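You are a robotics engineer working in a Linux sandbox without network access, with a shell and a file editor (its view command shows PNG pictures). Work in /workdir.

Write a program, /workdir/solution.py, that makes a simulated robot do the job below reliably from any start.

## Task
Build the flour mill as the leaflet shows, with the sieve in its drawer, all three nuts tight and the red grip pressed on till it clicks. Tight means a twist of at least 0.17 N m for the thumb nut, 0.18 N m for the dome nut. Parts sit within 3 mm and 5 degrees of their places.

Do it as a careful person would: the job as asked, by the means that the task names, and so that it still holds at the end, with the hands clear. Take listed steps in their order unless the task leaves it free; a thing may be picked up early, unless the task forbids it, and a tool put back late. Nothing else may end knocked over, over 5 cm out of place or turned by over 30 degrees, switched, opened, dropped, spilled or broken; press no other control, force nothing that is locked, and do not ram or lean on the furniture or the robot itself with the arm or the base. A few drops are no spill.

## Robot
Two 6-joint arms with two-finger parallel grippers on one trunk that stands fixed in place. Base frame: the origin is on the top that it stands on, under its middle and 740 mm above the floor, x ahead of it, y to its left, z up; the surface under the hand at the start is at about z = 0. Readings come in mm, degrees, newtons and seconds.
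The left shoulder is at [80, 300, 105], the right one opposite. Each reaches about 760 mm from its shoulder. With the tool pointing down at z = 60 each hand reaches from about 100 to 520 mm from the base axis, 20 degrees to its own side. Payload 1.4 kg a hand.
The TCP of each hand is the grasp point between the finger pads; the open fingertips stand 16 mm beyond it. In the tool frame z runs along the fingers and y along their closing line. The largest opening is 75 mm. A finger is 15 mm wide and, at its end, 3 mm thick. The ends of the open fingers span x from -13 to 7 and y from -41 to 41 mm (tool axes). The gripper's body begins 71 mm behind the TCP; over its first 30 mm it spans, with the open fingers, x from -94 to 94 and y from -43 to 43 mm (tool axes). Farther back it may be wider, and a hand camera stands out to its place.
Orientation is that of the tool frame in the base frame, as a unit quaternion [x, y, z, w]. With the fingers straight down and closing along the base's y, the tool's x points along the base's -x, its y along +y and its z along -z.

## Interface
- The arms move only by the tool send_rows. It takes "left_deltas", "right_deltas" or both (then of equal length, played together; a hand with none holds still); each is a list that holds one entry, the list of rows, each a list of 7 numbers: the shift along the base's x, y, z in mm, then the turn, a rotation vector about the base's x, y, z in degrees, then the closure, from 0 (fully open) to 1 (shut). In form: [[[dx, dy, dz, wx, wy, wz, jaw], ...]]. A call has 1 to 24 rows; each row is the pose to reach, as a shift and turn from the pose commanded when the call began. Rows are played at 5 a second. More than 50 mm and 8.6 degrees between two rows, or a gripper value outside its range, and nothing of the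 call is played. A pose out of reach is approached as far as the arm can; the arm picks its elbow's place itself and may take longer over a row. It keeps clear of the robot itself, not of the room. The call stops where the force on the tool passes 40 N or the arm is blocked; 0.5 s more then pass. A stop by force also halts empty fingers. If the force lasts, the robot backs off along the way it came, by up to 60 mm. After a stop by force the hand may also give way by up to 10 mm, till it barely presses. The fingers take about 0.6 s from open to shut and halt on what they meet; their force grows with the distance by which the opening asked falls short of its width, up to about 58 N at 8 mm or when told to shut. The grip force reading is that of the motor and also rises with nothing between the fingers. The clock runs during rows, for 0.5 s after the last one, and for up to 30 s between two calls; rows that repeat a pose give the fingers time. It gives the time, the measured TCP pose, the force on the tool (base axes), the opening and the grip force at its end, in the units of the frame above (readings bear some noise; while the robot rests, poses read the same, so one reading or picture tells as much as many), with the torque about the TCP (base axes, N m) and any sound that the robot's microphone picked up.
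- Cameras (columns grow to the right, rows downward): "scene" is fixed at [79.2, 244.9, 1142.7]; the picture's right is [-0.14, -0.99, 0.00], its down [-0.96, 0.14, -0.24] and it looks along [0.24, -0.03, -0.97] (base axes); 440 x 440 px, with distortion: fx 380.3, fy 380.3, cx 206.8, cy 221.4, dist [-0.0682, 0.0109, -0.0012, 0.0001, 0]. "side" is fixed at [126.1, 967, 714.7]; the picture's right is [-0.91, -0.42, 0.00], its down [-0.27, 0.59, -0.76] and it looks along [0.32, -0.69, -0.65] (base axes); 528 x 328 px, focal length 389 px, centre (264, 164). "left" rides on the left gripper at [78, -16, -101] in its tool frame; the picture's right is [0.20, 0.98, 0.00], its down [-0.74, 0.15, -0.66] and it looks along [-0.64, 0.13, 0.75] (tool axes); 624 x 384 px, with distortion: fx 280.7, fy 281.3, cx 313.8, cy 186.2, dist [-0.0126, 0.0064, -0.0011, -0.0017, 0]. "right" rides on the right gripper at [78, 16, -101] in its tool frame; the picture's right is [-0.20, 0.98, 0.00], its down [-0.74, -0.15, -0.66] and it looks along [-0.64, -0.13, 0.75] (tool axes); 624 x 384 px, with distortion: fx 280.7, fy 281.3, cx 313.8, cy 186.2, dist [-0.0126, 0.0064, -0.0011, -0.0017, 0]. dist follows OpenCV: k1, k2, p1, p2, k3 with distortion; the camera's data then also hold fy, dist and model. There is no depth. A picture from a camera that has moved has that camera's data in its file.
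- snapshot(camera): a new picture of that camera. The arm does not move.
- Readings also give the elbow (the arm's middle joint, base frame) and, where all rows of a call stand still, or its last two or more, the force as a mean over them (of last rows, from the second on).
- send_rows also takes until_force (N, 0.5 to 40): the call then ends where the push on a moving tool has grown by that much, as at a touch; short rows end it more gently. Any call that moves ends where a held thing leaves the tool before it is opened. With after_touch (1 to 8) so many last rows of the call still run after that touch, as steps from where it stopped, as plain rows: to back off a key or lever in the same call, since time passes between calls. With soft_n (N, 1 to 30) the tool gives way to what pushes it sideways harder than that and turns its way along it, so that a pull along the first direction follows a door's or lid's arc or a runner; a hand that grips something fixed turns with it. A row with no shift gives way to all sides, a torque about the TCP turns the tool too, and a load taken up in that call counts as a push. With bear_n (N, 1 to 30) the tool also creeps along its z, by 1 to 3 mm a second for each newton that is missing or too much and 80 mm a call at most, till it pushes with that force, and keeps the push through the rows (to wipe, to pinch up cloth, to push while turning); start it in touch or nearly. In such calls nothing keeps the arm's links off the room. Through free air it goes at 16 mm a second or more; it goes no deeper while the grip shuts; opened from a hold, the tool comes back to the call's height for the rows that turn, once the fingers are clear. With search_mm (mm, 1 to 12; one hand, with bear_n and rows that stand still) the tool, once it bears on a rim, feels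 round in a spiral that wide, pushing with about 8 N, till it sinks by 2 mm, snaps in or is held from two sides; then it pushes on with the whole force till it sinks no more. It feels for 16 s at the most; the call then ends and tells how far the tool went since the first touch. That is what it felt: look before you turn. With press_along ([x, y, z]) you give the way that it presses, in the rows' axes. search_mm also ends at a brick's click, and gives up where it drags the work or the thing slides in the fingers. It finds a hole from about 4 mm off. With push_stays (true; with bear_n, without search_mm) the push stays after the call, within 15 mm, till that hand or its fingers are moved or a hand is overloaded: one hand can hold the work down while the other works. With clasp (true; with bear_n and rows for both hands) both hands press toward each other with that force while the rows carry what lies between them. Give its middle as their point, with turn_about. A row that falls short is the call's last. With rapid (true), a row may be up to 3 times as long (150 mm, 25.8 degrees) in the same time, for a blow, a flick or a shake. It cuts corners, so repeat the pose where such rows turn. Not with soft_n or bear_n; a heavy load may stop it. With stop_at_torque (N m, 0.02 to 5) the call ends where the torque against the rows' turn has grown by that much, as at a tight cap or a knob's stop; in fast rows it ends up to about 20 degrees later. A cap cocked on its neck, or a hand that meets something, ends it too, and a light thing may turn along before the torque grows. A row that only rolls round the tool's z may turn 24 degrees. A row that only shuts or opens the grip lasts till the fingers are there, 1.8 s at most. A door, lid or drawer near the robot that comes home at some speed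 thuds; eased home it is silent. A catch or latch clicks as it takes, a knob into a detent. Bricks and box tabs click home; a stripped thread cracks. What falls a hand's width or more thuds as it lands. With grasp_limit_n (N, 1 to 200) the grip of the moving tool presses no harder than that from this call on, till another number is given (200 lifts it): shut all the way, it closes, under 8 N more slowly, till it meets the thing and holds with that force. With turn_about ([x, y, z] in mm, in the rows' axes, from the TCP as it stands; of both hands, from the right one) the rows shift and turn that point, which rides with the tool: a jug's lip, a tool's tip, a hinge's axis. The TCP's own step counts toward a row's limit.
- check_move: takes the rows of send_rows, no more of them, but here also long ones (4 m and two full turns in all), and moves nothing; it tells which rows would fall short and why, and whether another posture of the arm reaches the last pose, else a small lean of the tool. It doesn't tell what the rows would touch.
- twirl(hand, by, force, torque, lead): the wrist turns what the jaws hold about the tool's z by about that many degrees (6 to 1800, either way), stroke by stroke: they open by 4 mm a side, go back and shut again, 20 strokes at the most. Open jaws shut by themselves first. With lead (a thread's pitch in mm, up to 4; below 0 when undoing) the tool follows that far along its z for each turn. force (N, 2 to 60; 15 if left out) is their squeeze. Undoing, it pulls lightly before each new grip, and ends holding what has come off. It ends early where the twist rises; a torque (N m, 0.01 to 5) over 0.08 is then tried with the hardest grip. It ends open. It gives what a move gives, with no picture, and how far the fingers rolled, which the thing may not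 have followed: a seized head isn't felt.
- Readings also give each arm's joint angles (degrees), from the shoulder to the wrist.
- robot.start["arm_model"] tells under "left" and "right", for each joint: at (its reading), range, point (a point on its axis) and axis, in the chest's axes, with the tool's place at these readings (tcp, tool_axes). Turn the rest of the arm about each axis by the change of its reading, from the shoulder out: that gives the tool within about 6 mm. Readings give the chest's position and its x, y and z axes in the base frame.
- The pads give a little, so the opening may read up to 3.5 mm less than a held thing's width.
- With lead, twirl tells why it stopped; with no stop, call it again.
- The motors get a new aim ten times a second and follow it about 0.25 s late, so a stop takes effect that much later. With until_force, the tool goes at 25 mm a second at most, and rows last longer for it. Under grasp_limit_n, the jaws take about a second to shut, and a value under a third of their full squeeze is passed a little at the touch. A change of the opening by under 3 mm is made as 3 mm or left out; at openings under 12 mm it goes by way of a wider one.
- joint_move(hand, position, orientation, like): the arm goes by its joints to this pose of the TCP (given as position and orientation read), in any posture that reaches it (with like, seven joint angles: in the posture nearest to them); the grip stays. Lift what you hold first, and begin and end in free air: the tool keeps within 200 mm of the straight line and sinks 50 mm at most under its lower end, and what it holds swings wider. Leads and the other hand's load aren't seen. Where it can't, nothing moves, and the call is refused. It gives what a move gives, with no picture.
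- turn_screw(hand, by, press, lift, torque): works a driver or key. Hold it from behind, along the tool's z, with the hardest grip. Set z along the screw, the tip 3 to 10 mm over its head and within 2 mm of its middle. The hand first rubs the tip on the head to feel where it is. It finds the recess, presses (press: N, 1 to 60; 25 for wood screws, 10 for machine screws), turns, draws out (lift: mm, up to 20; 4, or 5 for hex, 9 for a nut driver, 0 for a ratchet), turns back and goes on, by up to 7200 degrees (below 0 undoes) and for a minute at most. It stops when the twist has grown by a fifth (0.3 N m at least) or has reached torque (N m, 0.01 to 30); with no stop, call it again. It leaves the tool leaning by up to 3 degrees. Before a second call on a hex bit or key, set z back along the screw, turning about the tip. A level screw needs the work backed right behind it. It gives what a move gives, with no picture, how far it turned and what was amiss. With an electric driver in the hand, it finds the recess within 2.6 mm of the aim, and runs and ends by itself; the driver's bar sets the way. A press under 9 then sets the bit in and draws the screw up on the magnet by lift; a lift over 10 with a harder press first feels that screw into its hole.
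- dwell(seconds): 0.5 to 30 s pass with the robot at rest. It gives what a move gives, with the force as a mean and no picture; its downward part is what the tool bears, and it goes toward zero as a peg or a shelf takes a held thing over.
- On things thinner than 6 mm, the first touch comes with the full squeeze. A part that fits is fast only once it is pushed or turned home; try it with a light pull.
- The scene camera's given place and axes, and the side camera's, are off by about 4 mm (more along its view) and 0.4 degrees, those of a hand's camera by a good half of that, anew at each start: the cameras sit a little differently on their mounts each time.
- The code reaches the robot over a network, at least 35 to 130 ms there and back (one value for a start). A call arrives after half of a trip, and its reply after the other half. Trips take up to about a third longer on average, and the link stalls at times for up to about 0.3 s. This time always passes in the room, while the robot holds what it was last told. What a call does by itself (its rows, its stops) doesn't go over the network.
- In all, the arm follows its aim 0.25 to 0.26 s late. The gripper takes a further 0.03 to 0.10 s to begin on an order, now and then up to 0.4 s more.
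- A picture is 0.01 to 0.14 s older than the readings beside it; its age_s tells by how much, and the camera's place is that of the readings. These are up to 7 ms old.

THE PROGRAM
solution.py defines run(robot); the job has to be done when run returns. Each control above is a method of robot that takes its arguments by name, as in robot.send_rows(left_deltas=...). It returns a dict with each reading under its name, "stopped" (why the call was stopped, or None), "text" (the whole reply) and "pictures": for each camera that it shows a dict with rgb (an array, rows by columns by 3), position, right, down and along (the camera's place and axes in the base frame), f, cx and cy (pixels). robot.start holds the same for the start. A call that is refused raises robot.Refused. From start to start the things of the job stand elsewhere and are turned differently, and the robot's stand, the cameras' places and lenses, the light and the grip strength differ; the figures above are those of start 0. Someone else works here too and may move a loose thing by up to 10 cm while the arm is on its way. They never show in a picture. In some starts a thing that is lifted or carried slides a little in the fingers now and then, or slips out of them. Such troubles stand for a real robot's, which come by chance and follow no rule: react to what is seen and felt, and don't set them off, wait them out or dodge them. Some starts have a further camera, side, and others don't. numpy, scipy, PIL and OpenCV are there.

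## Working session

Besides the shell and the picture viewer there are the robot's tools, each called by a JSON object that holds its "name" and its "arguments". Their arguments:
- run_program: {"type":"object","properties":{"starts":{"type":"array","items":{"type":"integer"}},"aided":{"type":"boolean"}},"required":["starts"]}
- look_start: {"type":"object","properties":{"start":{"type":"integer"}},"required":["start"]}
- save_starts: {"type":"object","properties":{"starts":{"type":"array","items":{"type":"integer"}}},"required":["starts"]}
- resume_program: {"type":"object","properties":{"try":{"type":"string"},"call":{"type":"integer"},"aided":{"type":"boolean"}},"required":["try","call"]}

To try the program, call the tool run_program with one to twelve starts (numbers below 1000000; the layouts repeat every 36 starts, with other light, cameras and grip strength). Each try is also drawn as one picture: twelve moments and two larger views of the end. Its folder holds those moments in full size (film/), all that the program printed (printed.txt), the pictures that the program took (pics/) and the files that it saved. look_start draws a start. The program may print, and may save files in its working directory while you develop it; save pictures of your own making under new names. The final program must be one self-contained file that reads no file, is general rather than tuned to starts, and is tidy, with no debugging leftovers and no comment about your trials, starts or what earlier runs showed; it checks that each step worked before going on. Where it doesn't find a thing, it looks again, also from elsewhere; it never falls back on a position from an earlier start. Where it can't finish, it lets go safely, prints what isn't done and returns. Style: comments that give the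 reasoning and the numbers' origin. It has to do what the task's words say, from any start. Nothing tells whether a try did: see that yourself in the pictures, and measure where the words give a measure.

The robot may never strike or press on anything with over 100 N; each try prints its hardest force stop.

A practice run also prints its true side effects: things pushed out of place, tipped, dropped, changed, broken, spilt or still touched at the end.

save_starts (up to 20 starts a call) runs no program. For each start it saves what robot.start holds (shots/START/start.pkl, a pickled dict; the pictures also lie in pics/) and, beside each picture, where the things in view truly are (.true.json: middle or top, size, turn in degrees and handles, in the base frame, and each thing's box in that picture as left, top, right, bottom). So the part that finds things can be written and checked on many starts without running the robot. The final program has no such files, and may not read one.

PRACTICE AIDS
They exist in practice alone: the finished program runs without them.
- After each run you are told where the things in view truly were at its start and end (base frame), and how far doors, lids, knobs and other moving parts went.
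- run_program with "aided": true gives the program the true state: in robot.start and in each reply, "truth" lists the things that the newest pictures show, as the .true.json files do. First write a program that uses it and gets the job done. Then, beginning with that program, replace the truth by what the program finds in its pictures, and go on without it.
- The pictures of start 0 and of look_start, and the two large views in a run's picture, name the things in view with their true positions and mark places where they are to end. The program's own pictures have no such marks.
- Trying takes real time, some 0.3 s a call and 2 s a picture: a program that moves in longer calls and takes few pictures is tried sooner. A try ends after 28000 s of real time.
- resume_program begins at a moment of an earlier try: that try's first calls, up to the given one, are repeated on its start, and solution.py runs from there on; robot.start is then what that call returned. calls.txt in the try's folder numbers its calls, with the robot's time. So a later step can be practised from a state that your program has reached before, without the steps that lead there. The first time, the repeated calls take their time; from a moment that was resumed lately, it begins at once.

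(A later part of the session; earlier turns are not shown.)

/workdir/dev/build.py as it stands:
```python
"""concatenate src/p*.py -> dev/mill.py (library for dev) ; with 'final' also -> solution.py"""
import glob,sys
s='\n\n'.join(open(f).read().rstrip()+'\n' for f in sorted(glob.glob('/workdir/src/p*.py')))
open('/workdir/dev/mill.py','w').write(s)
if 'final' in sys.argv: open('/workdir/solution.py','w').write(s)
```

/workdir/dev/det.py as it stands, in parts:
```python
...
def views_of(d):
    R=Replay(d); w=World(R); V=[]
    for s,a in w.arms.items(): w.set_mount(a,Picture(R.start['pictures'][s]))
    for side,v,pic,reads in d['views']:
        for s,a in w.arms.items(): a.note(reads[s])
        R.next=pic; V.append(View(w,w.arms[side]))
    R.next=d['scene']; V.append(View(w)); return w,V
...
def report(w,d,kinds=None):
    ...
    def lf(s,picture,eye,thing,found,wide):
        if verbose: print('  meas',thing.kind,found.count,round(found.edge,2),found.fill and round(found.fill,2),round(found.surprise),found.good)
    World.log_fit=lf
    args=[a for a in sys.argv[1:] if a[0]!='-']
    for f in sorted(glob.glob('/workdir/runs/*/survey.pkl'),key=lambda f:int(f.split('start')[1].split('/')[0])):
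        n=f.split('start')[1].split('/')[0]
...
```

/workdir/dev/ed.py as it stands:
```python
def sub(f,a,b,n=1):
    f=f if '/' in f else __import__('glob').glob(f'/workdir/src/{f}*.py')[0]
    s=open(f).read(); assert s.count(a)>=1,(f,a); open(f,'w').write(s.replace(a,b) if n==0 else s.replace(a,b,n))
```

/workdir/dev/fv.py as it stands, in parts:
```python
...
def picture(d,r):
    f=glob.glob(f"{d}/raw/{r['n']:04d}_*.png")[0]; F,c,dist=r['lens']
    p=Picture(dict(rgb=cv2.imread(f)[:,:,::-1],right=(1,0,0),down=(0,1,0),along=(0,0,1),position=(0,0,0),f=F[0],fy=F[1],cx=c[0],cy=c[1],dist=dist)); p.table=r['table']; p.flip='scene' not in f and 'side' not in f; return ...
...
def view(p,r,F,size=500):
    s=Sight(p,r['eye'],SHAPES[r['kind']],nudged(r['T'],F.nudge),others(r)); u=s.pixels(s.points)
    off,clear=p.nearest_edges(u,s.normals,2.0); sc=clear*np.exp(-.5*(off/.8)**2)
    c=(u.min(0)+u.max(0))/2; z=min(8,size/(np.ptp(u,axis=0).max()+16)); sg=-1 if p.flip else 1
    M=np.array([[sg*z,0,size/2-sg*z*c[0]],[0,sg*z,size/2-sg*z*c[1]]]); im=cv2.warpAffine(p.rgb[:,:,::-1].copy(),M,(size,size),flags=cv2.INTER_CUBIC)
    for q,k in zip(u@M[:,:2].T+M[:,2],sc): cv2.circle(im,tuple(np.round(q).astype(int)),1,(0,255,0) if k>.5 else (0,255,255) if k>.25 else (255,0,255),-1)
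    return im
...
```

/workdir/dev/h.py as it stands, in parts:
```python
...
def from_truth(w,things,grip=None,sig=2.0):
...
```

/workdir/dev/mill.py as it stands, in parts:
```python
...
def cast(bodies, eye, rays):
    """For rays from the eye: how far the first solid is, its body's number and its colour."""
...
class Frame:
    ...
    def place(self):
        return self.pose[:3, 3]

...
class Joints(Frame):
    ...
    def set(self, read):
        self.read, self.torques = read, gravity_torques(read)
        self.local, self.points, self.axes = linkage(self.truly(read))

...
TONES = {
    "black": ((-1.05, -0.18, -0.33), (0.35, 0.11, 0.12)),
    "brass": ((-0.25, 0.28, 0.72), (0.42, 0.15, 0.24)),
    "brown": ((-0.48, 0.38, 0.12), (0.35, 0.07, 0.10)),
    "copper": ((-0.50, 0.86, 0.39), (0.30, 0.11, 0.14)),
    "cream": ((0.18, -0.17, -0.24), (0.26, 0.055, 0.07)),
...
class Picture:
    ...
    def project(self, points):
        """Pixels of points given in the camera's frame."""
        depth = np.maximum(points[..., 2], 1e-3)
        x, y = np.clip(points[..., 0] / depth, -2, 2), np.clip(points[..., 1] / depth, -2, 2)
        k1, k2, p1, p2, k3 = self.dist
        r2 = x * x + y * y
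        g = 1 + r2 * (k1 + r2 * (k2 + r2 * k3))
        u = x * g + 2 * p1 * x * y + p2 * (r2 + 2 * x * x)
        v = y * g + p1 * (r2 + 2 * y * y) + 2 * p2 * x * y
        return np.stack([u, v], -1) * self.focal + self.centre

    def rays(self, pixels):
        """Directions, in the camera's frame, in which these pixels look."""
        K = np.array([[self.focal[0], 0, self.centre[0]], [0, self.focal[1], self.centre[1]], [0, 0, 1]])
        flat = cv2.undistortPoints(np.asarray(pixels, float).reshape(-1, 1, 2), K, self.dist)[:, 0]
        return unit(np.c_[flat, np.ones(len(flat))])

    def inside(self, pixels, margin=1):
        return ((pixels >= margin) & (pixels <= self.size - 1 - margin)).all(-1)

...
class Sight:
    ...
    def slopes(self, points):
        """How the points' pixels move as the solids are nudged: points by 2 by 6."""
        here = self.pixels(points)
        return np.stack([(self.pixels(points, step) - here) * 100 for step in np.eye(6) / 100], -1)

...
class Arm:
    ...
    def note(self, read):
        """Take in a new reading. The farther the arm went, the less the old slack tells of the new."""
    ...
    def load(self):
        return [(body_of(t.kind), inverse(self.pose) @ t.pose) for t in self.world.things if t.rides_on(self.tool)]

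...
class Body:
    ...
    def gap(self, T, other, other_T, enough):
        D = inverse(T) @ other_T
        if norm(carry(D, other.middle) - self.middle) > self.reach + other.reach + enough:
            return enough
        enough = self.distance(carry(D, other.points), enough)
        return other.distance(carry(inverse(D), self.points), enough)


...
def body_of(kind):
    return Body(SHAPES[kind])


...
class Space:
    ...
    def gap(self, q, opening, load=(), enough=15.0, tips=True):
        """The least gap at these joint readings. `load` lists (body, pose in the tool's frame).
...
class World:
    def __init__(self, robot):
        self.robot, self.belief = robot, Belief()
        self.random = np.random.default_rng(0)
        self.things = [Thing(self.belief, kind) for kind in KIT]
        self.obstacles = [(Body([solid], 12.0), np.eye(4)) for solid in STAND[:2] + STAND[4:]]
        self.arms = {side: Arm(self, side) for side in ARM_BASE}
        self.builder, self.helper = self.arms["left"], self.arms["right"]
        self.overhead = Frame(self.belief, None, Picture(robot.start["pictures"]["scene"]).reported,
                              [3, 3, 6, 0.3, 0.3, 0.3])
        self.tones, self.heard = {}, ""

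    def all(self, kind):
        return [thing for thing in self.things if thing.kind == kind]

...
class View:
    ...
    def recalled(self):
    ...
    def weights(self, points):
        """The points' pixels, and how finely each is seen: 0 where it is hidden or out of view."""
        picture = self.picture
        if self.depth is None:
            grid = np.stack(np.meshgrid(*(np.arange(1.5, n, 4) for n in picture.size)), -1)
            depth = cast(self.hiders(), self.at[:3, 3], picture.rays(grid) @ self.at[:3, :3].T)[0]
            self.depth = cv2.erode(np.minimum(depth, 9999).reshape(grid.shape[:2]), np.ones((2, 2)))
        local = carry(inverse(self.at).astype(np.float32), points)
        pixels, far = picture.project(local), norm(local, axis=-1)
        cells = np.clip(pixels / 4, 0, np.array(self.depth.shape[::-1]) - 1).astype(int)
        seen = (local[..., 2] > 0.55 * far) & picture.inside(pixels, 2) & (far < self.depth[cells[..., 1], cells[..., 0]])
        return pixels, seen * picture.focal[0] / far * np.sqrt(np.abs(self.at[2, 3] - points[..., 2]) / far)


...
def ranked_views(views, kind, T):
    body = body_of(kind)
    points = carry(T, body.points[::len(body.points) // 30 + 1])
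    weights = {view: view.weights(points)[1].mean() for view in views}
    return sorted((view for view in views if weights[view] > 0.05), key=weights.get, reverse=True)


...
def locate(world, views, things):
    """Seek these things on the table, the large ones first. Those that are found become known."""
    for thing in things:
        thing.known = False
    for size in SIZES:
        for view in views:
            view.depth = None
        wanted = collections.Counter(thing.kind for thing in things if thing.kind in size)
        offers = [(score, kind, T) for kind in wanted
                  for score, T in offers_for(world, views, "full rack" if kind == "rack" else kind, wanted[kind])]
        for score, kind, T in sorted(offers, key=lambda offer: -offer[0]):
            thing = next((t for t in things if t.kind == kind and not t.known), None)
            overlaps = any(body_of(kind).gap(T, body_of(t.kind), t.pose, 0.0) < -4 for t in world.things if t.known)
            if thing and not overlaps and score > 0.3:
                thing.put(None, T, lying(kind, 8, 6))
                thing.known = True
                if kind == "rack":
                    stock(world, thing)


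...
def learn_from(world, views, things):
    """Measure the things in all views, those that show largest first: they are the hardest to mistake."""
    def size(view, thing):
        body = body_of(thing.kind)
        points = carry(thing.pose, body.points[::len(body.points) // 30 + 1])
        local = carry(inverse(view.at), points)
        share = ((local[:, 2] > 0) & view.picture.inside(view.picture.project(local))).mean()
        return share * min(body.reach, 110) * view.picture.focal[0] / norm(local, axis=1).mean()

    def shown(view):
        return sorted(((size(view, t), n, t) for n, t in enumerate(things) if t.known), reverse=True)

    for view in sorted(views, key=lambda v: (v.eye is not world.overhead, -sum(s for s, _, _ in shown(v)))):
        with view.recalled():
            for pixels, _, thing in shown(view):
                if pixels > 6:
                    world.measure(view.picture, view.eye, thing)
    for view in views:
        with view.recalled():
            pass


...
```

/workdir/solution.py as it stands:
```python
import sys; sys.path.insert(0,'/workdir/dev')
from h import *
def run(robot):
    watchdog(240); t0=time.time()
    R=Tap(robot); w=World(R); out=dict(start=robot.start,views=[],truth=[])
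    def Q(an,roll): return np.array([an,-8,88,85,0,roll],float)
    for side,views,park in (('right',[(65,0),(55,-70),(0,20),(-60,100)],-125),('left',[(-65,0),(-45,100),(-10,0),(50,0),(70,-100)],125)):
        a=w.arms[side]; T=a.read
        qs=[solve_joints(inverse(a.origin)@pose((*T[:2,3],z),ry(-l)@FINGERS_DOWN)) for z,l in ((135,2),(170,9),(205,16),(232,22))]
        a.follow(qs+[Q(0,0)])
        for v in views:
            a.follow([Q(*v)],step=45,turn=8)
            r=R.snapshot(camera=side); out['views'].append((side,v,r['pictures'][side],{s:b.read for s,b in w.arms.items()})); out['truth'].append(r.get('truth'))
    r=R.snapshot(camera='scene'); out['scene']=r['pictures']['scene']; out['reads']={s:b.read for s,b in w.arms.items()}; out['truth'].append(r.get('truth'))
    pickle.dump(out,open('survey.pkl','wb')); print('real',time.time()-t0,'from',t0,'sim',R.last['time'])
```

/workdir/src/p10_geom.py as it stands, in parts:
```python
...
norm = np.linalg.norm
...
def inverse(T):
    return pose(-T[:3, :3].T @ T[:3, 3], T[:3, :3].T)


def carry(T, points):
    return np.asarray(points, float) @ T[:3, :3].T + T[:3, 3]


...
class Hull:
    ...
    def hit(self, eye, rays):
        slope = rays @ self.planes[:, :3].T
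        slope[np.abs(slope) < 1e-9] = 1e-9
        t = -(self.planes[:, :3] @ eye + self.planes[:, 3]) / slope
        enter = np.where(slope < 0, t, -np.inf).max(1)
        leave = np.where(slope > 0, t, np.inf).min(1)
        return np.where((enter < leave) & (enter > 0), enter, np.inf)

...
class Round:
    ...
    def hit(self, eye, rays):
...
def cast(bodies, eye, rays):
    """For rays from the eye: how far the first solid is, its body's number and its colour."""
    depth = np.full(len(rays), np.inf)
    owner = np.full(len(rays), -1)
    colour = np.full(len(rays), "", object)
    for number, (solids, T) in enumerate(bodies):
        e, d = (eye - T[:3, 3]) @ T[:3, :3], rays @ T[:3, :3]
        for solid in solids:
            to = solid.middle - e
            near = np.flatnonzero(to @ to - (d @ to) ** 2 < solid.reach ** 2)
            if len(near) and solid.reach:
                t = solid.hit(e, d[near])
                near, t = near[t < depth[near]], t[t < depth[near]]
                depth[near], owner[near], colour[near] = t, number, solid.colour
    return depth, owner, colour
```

```bash
cd /workdir; export PYTHONPATH=$PYTHONPATH:/workdir/tmp:/workdir/dev:/workdir/src OMP_NUM_THREADS=1; python - <<'E'
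from ed import sub
s=open('src/p10_geom.py').read(); a=s.index('    for number, (solids, T) in enumerate(bodies):')
s=s[:a]+'''    listed = [(number, solid, T) for number, (solids, T) in enumerate(bodies) for solid in solids if solid.reach]
    to = np.array([T[:3, :3] @ solid.middle + T[:3, 3] for _, solid, T in listed]).reshape(-1, 3) - eye
    passes = np.square(to @ rays.T) > (np.square(to).sum(1) - [solid.reach ** 2 for _, solid, _ in listed])[:, None]
    for k in np.flatnonzero(passes.any(1)):
        (number, solid, T), near = listed[k], np.flatnonzero(passes[k])
        t = solid.hit((eye - T[:3, 3]) @ T[:3, :3], rays[near] @ T[:3, :3])
        near, t = near[t < depth[near]], t[t < depth[near]]
        depth[near], owner[near], colour[near] = t, number, solid.colour
    return depth, owner, colour
'''
open('src/p10_geom.py','w').write(s)
sub('p40','''        here = self.pixels(points)
        return np.stack([(self.pixels(points, step) - here) * 100 for step in np.eye(6) / 100], -1)''','''        moves = np.zeros((7, len(points), 3))
        moves[1:4], moves[4:] = np.eye(3)[:, None], np.cross(np.radians(np.eye(3))[:, None], points)
        pixels = self.pixels(points + moves / 100)
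        return np.moveaxis(pixels[1:] - pixels[0], 0, 2) * 100''')
sub('p40','k1, k2, p1, p2, k3 = self.dist','k1, k2, p1, p2, k3 = self.dist.tolist()')
sub('p62','''        local = carry(inverse(self.at).astype(np.float32), points)
        pixels, far = picture.project(local), norm(local, axis=-1)
        cells = np.clip(pixels / 4, 0, np.array(self.depth.shape[::-1]) - 1).astype(int)
        seen = (local[..., 2] > 0.55 * far) & picture.inside(pixels, 2) & (far < self.depth[cells[..., 1], cells[..., 0]])
        return pixels, seen * picture.focal[0] / far * np.sqrt(np.abs(self.at[2, 3] - points[..., 2]) / far)
''','''        rays = (points - self.at[:3, 3]).astype(np.float32)
        local = rays @ self.at[:3, :3].astype(np.float32)
        pixels, far = picture.project(local).astype(np.float32), np.sqrt(np.einsum("...i,...i", rays, rays))
        seen = (local[..., 2] > 0.55 * far) & (far < cv2.remap(self.depth, pixels / 4 - 0.375, None, cv2.INTER_NEAREST))
        return pixels, seen * np.sqrt(np.abs(rays[..., 2]) / far) * float(picture.focal[0]) / far
''')
sub('p62','np.minimum(depth, 9999).reshape(grid.shape[:2]), np.ones((2, 2)))','np.minimum(depth, 9999).reshape(grid.shape[:2]).astype(np.float32), np.ones((2, 2)))')
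sub('p62','''    points = carry(T, body.points[::len(body.points) // 30 + 1])
    weights = {view: view.weights(points)[1].mean() for view in views}''','''    points = carry(T, body.points[None, ::len(body.points) // 30 + 1])
    weights = {view: view.weights(points)[1].mean() for view in views}''')
sub('p62','''            overlaps = any(body_of(kind).gap(T, body_of(t.kind), t.pose, 0.0) < -4 for t in world.things if t.known)
''','''            body = body_of(kind)
            overlaps = any(body.gap(T, body_of(t.kind), t.pose, 0.0) < -4 or t.kind == kind
                           and norm(t.place - T[:3, 3]) < body.reach for t in world.things if t.known)
''')
E
python dev/build.py; (timeout 550 python dev/det.py 0 5 18 32 36 37 38 39 > tmp/d1.txt 2>&1 &  timeout 550 python dev/det.py 40 41 42 43 44 45 46 47 > tmp/d2.txt 2>&1; wait); cat tmp/d1.txt tmp/d2.txt | cut -c1-330
```

```text
0 [5 4 13 3s] scene: med 8.5 max 10.1  || all: med 5.1 max 5.6 MISSING drawer [180.5 451.5]; MISSING bush [154. 114.] | leaf [[546.0, 239.0], [535.0, -387.0]] grip [217.9   4. ]
5 [5 3 14 3s] scene: med 4.6 max 6.6 MISSING bridge [133. 558.] || all: med 4.3 max 1118.3 MISSING case [261. 333.]; WRONG drawer [312.3 497. ] e1118 y-91; WRONG cone [ 76. 139.] e603 y0; WRONG dome nut [441. 273.] e876 y0 | leaf [[529.0, 340.0], [530.0, -324.0]] grip [211.7 121.5]
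18 [5 3 14 3s] scene: med 19.8 max 23.3 WRONG case [154. 128.] e20 y0; WRONG drawer [223.9 336.9] e19 y-0; WRONG sieve [359. 356.] e20 y-0; WRONG ring [430.  96.] e21 y0; WRONG hopper [ 551. -145.] e23 y0; WRONG bridge [269. 475.] e19 y0 || all: med 12.0 max 14.2 MISSING shaft [423.  -6.]; WRONG ring [430.  96.] e12 y0; WRONG ho
32 [5 3 13 2s] scene: med 4.5 max 5.5 MISSING drawer [128.2 537.8]; MISSING bridge [177. 688.] || all: med 6.4 max 772.5 MISSING shaft [458. 271.]; MISSING pillar [347. 259.]; MISSING pillar [403. 265.]; WRONG bush [174. 250.] e772 y0; WRONG dome nut [262. 300.] e89 y0 | leaf [[538.0, 531.0], [528.0, -221.0]] grip [286.8 144.4]
36 [5 3 13 4s] scene: med 5.6 max 8.4 MISSING drawer [180.5 451.5]; MISSING hopper [476. -16.] || all: med 6.4 max 8.1  | leaf [[536.0, 241.0], [522.0, -425.0]] grip [207.9   7.8]
37 [4 3 12 4s] scene: med 3.8 max 7.8  || all: med 1.8 max 6.7  | leaf [[537.0, 49.0], [525.0, -631.0]] grip [ 370.2 -288.9]
38 [4 2 12 3s] scene: med 6.6 max 7.5 MISSING case [390.  35.]; MISSING ring [251. -93.] || all: med 4.5 max 5.2  | leaf [[525.0, -629.0], [529.0, 31.0]] grip [ 168.4 -259.9]
39 [3 2 11 3s] scene: med 5.1 max 7.7 WRONG case [390.  73.] e4 y-180 || all: med 3.2 max 11.9 MISSING drawer [197.2 222.2] | leaf [[526.0, -583.0], [533.0, 81.0]] grip [ 564.7 -211.2]
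40 [5 3 13 3s] scene: med 435.9 max 522.1 WRONG case [429. 138.] e3 y-92; WRONG drawer [204.1 230.5] e508 y161; WRONG ring [ 337. -122.] e436 y0; WRONG hopper [ 461. -114.] e522 y0; MISSING bridge [196. 426.] || all: med 2.9 max 104.4 MISSING drawer [204.1 230.5]; MISSING shaft [484.  -1.]; MISSING pillar [373.  -7.]; MISSING pi
41 [4 4 14 4s] scene: med 27.1 max 545.5 WRONG case [261. 333.] e68 y176; WRONG drawer [312.3 497. ] e545 y-91; WRONG sieve [448. 363.] e33 y0; WRONG ring [376.  92.] e15 y0; WRONG hopper [528.  42.] e14 y0; WRONG bridge [133. 558.] e21 y-1 || all: med 10.9 max 240.6 WRONG sieve [448. 363.] e23 y1; WRONG cone [ 76. 139.] e13 y0;
42 [5 3 14 5s] scene: med 4.1 max 6.0  || all: med 0.9 max 1.5  | leaf [[528.0, 27.0], [531.0, -629.0]] grip [ 268.5 -297.5]
43 [5 3 15 4s] scene: med 6.2 max 9.1  || all: med 4.8 max 7.0  | leaf [[527.0, 36.0]] grip [ 486.9 -309.4]
44 [5 4 14 3s] scene: med 11.7 max 13.9 WRONG sieve [396. 260.] e14 y1; WRONG hopper [ 518. -277.] e12 y0 || all: med 7.1 max 8.5  | leaf [[529.0, 42.0], [530.0, -623.0]] grip [ 348.  -245.8]
45 [4 3 12 4s] scene: med 4.7 max 5.6 WRONG case [416.  40.] e4 y-180 || all: med 3.4 max 4.1  | leaf [[538.0, 41.0], [535.0, -634.0]] grip [ 377.2 -307.2]
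46 [5 3 9 2s] scene: med 10.6 max 11.3 MISSING drawer [137. 482.] || all: med 8.8 max 219.0 WRONG dome nut [251. 258.] e219 y0 | leaf [[536.0, -320.0], [533.0, 344.0]] grip [371.  102.5]
47 [4 3 10 3s] scene: med 4.2 max 9.0 MISSING ring [121. 114.]; WRONG bridge [189. 418.] e7 y6 || all: med 2.5 max 12.3 WRONG bridge [189. 418.] e12 y0 | leaf [[532.0, 134.0], [527.0, -530.0]] grip [129.6 -64. ]
```

```bash
cd /workdir; export PYTHONPATH=$PYTHONPATH:/workdir/tmp:/workdir/dev:/workdir/src OMP_NUM_THREADS=1; python - <<'E'
from ed import sub
sub('p60','[3, 3, 6, 0.3, 0.3, 0.3])','[4, 4, 8, 0.5, 0.5, 0.5])')
sub('/workdir/dev/det.py',"if verbose: print('  meas',thing.kind,found.count,round(found.edge,2),found.fill and round(found.fill,2),round(found.surprise),found.good)","if verbose: print('' if found.good else 'BAD',thing.kind[:4],found.count,round(found.edge,2),found.fill and round(found.fill,2),round(found.surprise),end=' |')")
sub('p62','''        with view.recalled():
            for pixels''','''        with view.recalled():
            world.note("\\nview", views.index(view))
            for pixels''')
E
python dev/build.py; python dev/det.py 5 -v | grep -vE "cone|bush|nut|spacer|grip" | cut -c1-200 | tail -n +12 | head -60; python - <<'E'
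import cv2; im=cv2.imread('/workdir/tmp/m.png'); cv2.imwrite('/workdir/tmp/m.png',cv2.resize(im,None,fx=0.75,fy=0.75,interpolation=cv2.INTER_AREA))
E
```

```text
opening -1.0
offer case 0.07 [-2.3 -1.8] [ 167. -112.] -90
offer drawer 0.4 [ 3.8  0.9  1.8 -0.3] [310.4 499.9] -178
offer drawer 0.28 [-1.9 -2.5 -2.1 -1.9] [659.4 648. ] -81
offer drawer 0.27 [ 0.1 -1.1 -1.  -0.1] [650.  -51.5] 0
offer drawer 0.26 [-1.7 -2.2 -1.9 -1.9] [ 37.5 443. ] 90
offer sieve 0.59 [4.2 2.6] [450.5 369.2] 5
offer sieve 0.36 [2.7 2.2] [ 567.3 -159.8] 89
offer sieve 0.28 [-0.6 -0.9] [ 17. 722.] 162
offer sieve 0.23 [2.  1.1] [ 617.5 -159.9] 90
offer ring 0.3 [3.8] [372.5  95.4] 0
offer ring 0.26 [-1.9] [46.9 80. ] 0
offer ring 0.25 [-1.9] [ 16.9 674. ] 0
offer ring 0.24 [-0.8] [ 10.9 143. ] 0
offer hopper 0.3 [4.4] [525.5  45.8] 0
offer hopper 0.1 [4.5] [545.  86.] 0
offer hopper 0.09 [-1.1] [ 530. -166.] 0
offer hopper 0.07 [0.1] [ 569. -214.] 0
offer bridge 0.19 [-1.4] [542.  74.] 0
offer bridge 0.16 [-1.] [542.  11.] 153
offer bridge 0.12 [-1.5] [ 596. -172.] 27
offer bridge 0.11 [-1.] [ 530. -205.] 27

view 9
 case 527 0.65 0.44 1 | leaf 238 0.89 0.47 24 | draw 223 0.62 0.51 1 | siev 113 0.6 0.69 0 | hopp 129 0.68 0.53 1 | ring 92 0.69 0.31 0 |
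view 6
 case 377 0.71 0.6 2 | leaf 157 0.83 0.18 3 | siev 179 0.63 0.46 16 | draw 138 0.71 0.6 2 | hopp 102 0.77 0.61 3 | ring 152 0.67 0.17 6 |
view 5
 case 250 0.76 0.7 12 | leaf 114 0.61 0.46 7 | siev 129 0.55 0.59 3 | hopp 179 0.7 0.64 4 | ring 152 0.67 0.36 3 |
view 8
 case 315 0.74 0.78 4 | draw 292 0.74 0.35 4 | hopp 112 0.79 0.6 1 | ring 81 0.7 0.51 0 |
view 2
 case 304 0.72 0.66 2 | leaf 70 0.76 0.39 8 | draw 42 0.62 0.39 2 | siev 102 0.6 0.45 6 | hopp 103 0.78 0.63 2 | ring 122 0.64 0.4 1 |
view 3
 leaf 80 0.79 0.29 16 | siev 101 0.6 0.41 16 | hopp 77 0.66 0.63 13 | ring 79 0.6 0.4 2 | case 143 0.64 0.76 11 |
view 7
 draw 393 0.63 0.56 6 | siev 108 0.81 0.52 1 | leaf 121 0.88 0.02 22 |
view 0
 case 73 0.73 0.69 2 |
view 4
 hopp 158 0.73 0.65 1 | ring 145 0.75 0.35 3 | leaf 70 0.86 0.36 17 |
view 1
 hopp 157 0.75 0.7 3 | leaf 78 0.84 0.44 29 | ring 69 0.5 0.6 2 |offer leaflet 0.27 [-2.2] [ 376.5 -608.6] 8
offer leaflet 0.22 [14.1] [ 529.  -318.8] 2
offer leaflet 0.19 [7.1] [ 526.2 -201.8] 1
offer leaflet 0.17 [22.2] [528.1 340. ] 1
opening 37.2
offer case 0.23 [-2.8 -2.9] [257. 287.] 63
opening -10.9
offer case 0.18 [-2.6 -2.8] [269. 503.] 180
opening 1.1
offer case 0.17 [-1.6 -2.1] [146. 338.] 27
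opening -20.4
offer case 0.12 [-2.7 -2.8] [311. 389.] -126
offer drawer 0.43 [-1.9 -1.5 -1.6 -2.6] [ 443.  -406.5] 180
offer drawer 0.41 [-1.   1.5  0.9 -1.1] [ 581.4 -582. ] 90
offer drawer 0.38 [ 1.4 -1.8  0.  -2.7] [ 637.5 -583. ] 90
offer drawer 0.33 [-1.7 -2.8 -1.8 -3.4] [ 59.  731.5] 0
offer sieve 0.57 [17.8 10.8] [447.3 366.8] 5
offer full rack 0.47 [-2.4 -2.5] [158.  367.4] 162
```

View /workdir/tmp/m.png

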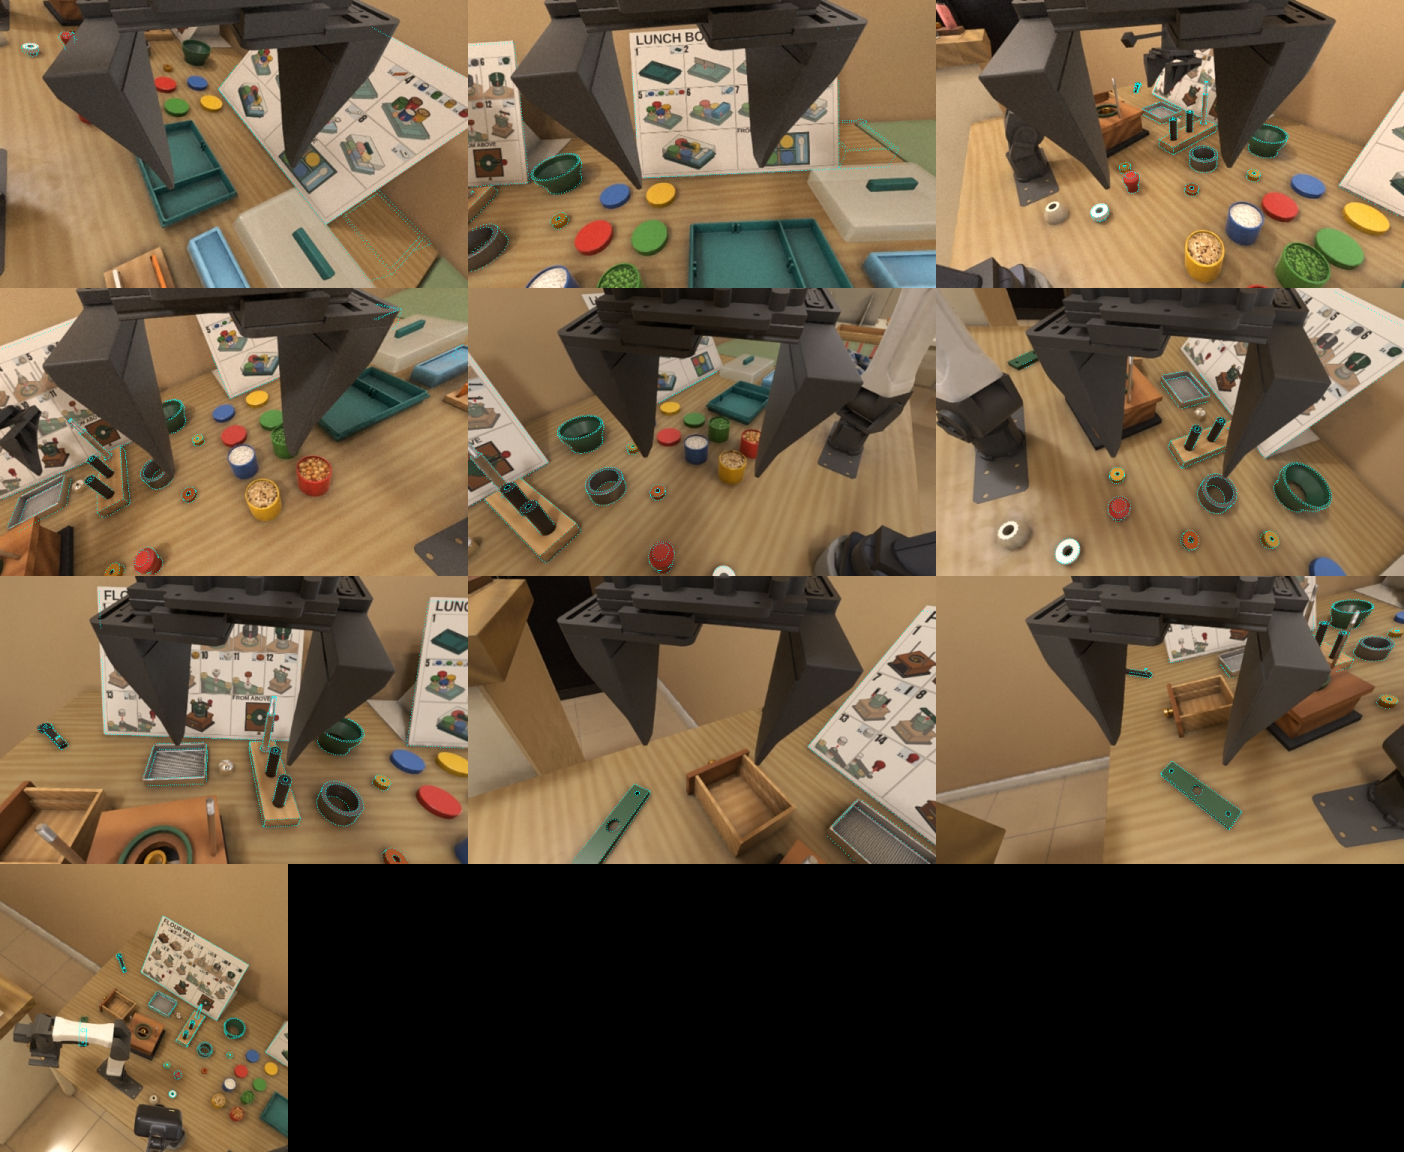

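```bash
cd /workdir; export PYTHONPATH=$PYTHONPATH:/workdir/tmp:/workdir/dev:/workdir/src OMP_NUM_THREADS=1; cat > dev/cal.py <<'E'
"""truth-initialised calibration of the survey data -> tmp/cal/N.pkl (poses) and tone samples"""
from det import *
World.note=lambda s,*a:None; World.log_fit=lambda s,*a:None
os.makedirs('/workdir/tmp/cal',exist_ok=True)
fs=sorted(glob.glob('/workdir/runs/*/survey.pkl'))[int(sys.argv[1])::2]
for f in fs:
    n=f.split('start')[1].split('/')[0]
    if os.path.exists(f'/workdir/tmp/cal/{n}.pkl'): continue
    d=pickle.load(open(f,'rb')); w,V=views_of(d); TT={}
    for L in [d['start']['truth']]+d['truth']:
        for t in (L['things'] if isinstance(L,dict) else L or []): TT[t['name'],tuple(t['centre'][:2])]=t
    from_truth(w,list(TT.values()),sig=0.7); learn_from(w,V,w.things)
    locate(w,V,w.all('leaflet')+w.all('grip')); learn_from(w,V,w.all('leaflet')+w.all('grip'))
    S=[]
    for k,v in enumerate(V):
        p=v.picture; g=np.stack(np.meshgrid(*(np.arange(1,m,2) for m in p.size)),-1); rays=p.rays(g)@v.at[:3,:3].T
        known=[t for t in w.things if t.known]
        dep,own,col=cast([(t.solids,t.pose) for t in known]+v.robot,v.at[:3,3],rays)
        P=v.at[:3,3]+rays*(-v.at[2,3]/np.minimum(rays[:,2],-1e-6))[:,None]
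        yl=max(t.place[1] for t in w.all('leaflet') if t.known)
        col[(own<0)&(P[:,0]>60)&(P[:,0]<520)&(P[:,1]<yl+370)&(P[:,1]>yl-300)]='table'
        tone=p.tone[g[...,1],g[...,0]]
        for c in set(col)-{'','hand','robot'}:
            m=cv2.erode((col==c).reshape(g.shape[:2]).astype(np.uint8),np.ones((2,2)))>0
            if m.sum()>3:
                t=tone[m]; S.append((c,k,v.eye is w.overhead,p.table,t[np.random.permutation(len(t))[:60]]))
    pickle.dump(dict(S=S,things=[(t.kind,t.pose) for t in w.things if t.known],at=[v.at for v in V]),open(f'/workdir/tmp/cal/{n}.pkl','wb')); print(n,report(w,d),flush=True)
E
(python dev/cal.py 0 > tmp/d1.txt 2>&1 & python dev/cal.py 1 > tmp/d2.txt 2>&1; wait); cat tmp/d1.txt tmp/d2.txt | cut -c1-100 | tr '\n' ';'
cat > tmp/tones.py <<'E'
from h import *
np.set_printoptions(precision=2)
D=collections.defaultdict(list); D2=collections.defaultdict(list)
for f in glob.glob('tmp/cal/*.pkl'):
    S=pickle.load(open(f,'rb'))['S']; cam=lambda k:0 if k<4 else 1 if k<9 else 2
    tabs={c:np.median([s[3] for s in S if cam(s[1])==c],axis=0) for c in range(3)}
    for c,k,sc,tab,t in S: D[c].append(t-tab); D2[c].append(t-tabs[cam(k)])
def rs(x): return (np.percentile(x,84,axis=0)-np.percentile(x,16,axis=0))/2
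im=np.full((700,1400,3),255,np.uint8); rng=np.random.default_rng(3)
for c in sorted(D):
    x=np.vstack(D[c]); y=np.vstack(D2[c]); m=np.median(x,0); k=(np.abs(x-m)<2.5*rs(x)).all(1); A=np.polyfit(x[k,0],x[k,1:],1)
    print(f'{c:7s}',m,rs(x),'pooled',rs(y),'slope',A[0],rs(x[:,1:]-np.outer(x[:,0],A[0])),'old',TONES.get(c,[''])[0])
E
python tmp/tones.py
```

```text
0 med 0.3 max 0.9 ;32 med 0.5 max 0.8 ;36 med 0.3 max 0.8 ;38 med 0.4 max 0.7 ;40 med 0.4 max 0.6 ;42 med 0.4 max 0.6 ;44 med 0.3 max 0.7 ;46 med 0.4 max 0.9 ;18 med 0.5 max 0.8 ;5 med 0.6 max 1.1 ;37 med 0.4 max 0.7 ;39 med 0.4 max 0.9 ;41 med 0.5 max 0.8 ;43 med 0.4 max 0.8 ;45 med 0.4 max 1.8 ;47 med 0.5 max 0.9 ;black   [-0.87 -0.19 -0.36] [0.25 0.13 0.15] pooled [0.25 0.13 0.15] slope [-0.07  0.01] [0.14 0.15] old (-1.05, -0.18, -0.33)
brass   [-0.17  0.23  0.56] [0.37 0.16 0.29] pooled [0.37 0.16 0.29] slope [-0.33 -0.28] [0.09 0.29] old (-0.25, 0.28, 0.72)
brown   [-0.23  0.37  0.11] [0.34 0.08 0.1 ] pooled [0.34 0.08 0.1 ] slope [-0.08 -0.09] [0.08 0.1 ] old (-0.48, 0.38, 0.12)
copper  [-0.26  0.74  0.27] [0.23 0.22 0.17] pooled [0.23 0.22 0.17] slope [-0.41 -0.3 ] [0.19 0.14] old (-0.5, 0.86, 0.39)
cream   [ 0.2  -0.17 -0.24] [0.23 0.06 0.08] pooled [0.22 0.06 0.07] slope [-0.17 -0.19] [0.04 0.06] old (0.18, -0.17, -0.24)
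green   [-0.46 -0.69 -0.09] [0.32 0.31 0.1 ] pooled [0.31 0.3  0.09] slope [ 0.25 -0.12] [0.3  0.09] old (-0.68, -0.7, -0.07)
grey    [-0.55 -0.13 -0.27] [0.33 0.09 0.14] pooled [0.33 0.09 0.14] slope [-0.1  -0.12] [0.08 0.12] old (-0.6, -0.13, -0.23)
mesh    [ 0.02 -0.25 -0.37] [0.15 0.03 0.03] pooled [0.16 0.02 0.03] slope [-0.03  0.02] [0.03 0.03] old (0.04, -0.26, -0.37)
mirror  [ 0.16 -0.1  -0.18] [0.31 0.14 0.19] pooled [0.31 0.14 0.19] slope [-0.4  -0.52] [0.05 0.08] old 
paper   [ 0.37 -0.22 -0.33] [0.33 0.11 0.1 ] pooled [0.33 0.1  0.09] slope [-0.06 -0.13] [0.1  0.07] old (0.25, -0.2, -0.22)
red     [-0.39  1.24 -0.2 ] [0.28 0.27 0.13] pooled [0.28 0.26 0.13] slope [-0.19 -0.35] [0.27 0.08] old (-0.62, 1.15, -0.17)
steel   [-0.12 -0.07 -0.18] [0.25 0.15 0.17] pooled [0.25 0.15 0.17] slope [-0.32 -0.35] [0.11 0.12] old 
table   [0.04 0.01 0.02] [0.15 0.04 0.04] pooled [0.15 0.05 0.05] slope [-0.18 -0.02] [0.04 0.04] old 
white   [ 0.5  -0.27 -0.36] [0.33 0.07 0.07] pooled [0.33 0.07 0.07] slope [-0.13 -0.11] [0.06 0.06] old (0.25, -0.24, -0.32)
wood    [-0.04  0.12  0.07] [0.28 0.07 0.07] pooled [0.29 0.07 0.07] slope [-0.15 -0.1 ] [0.05 0.06] old (-0.17, 0.16, 0.11)
```

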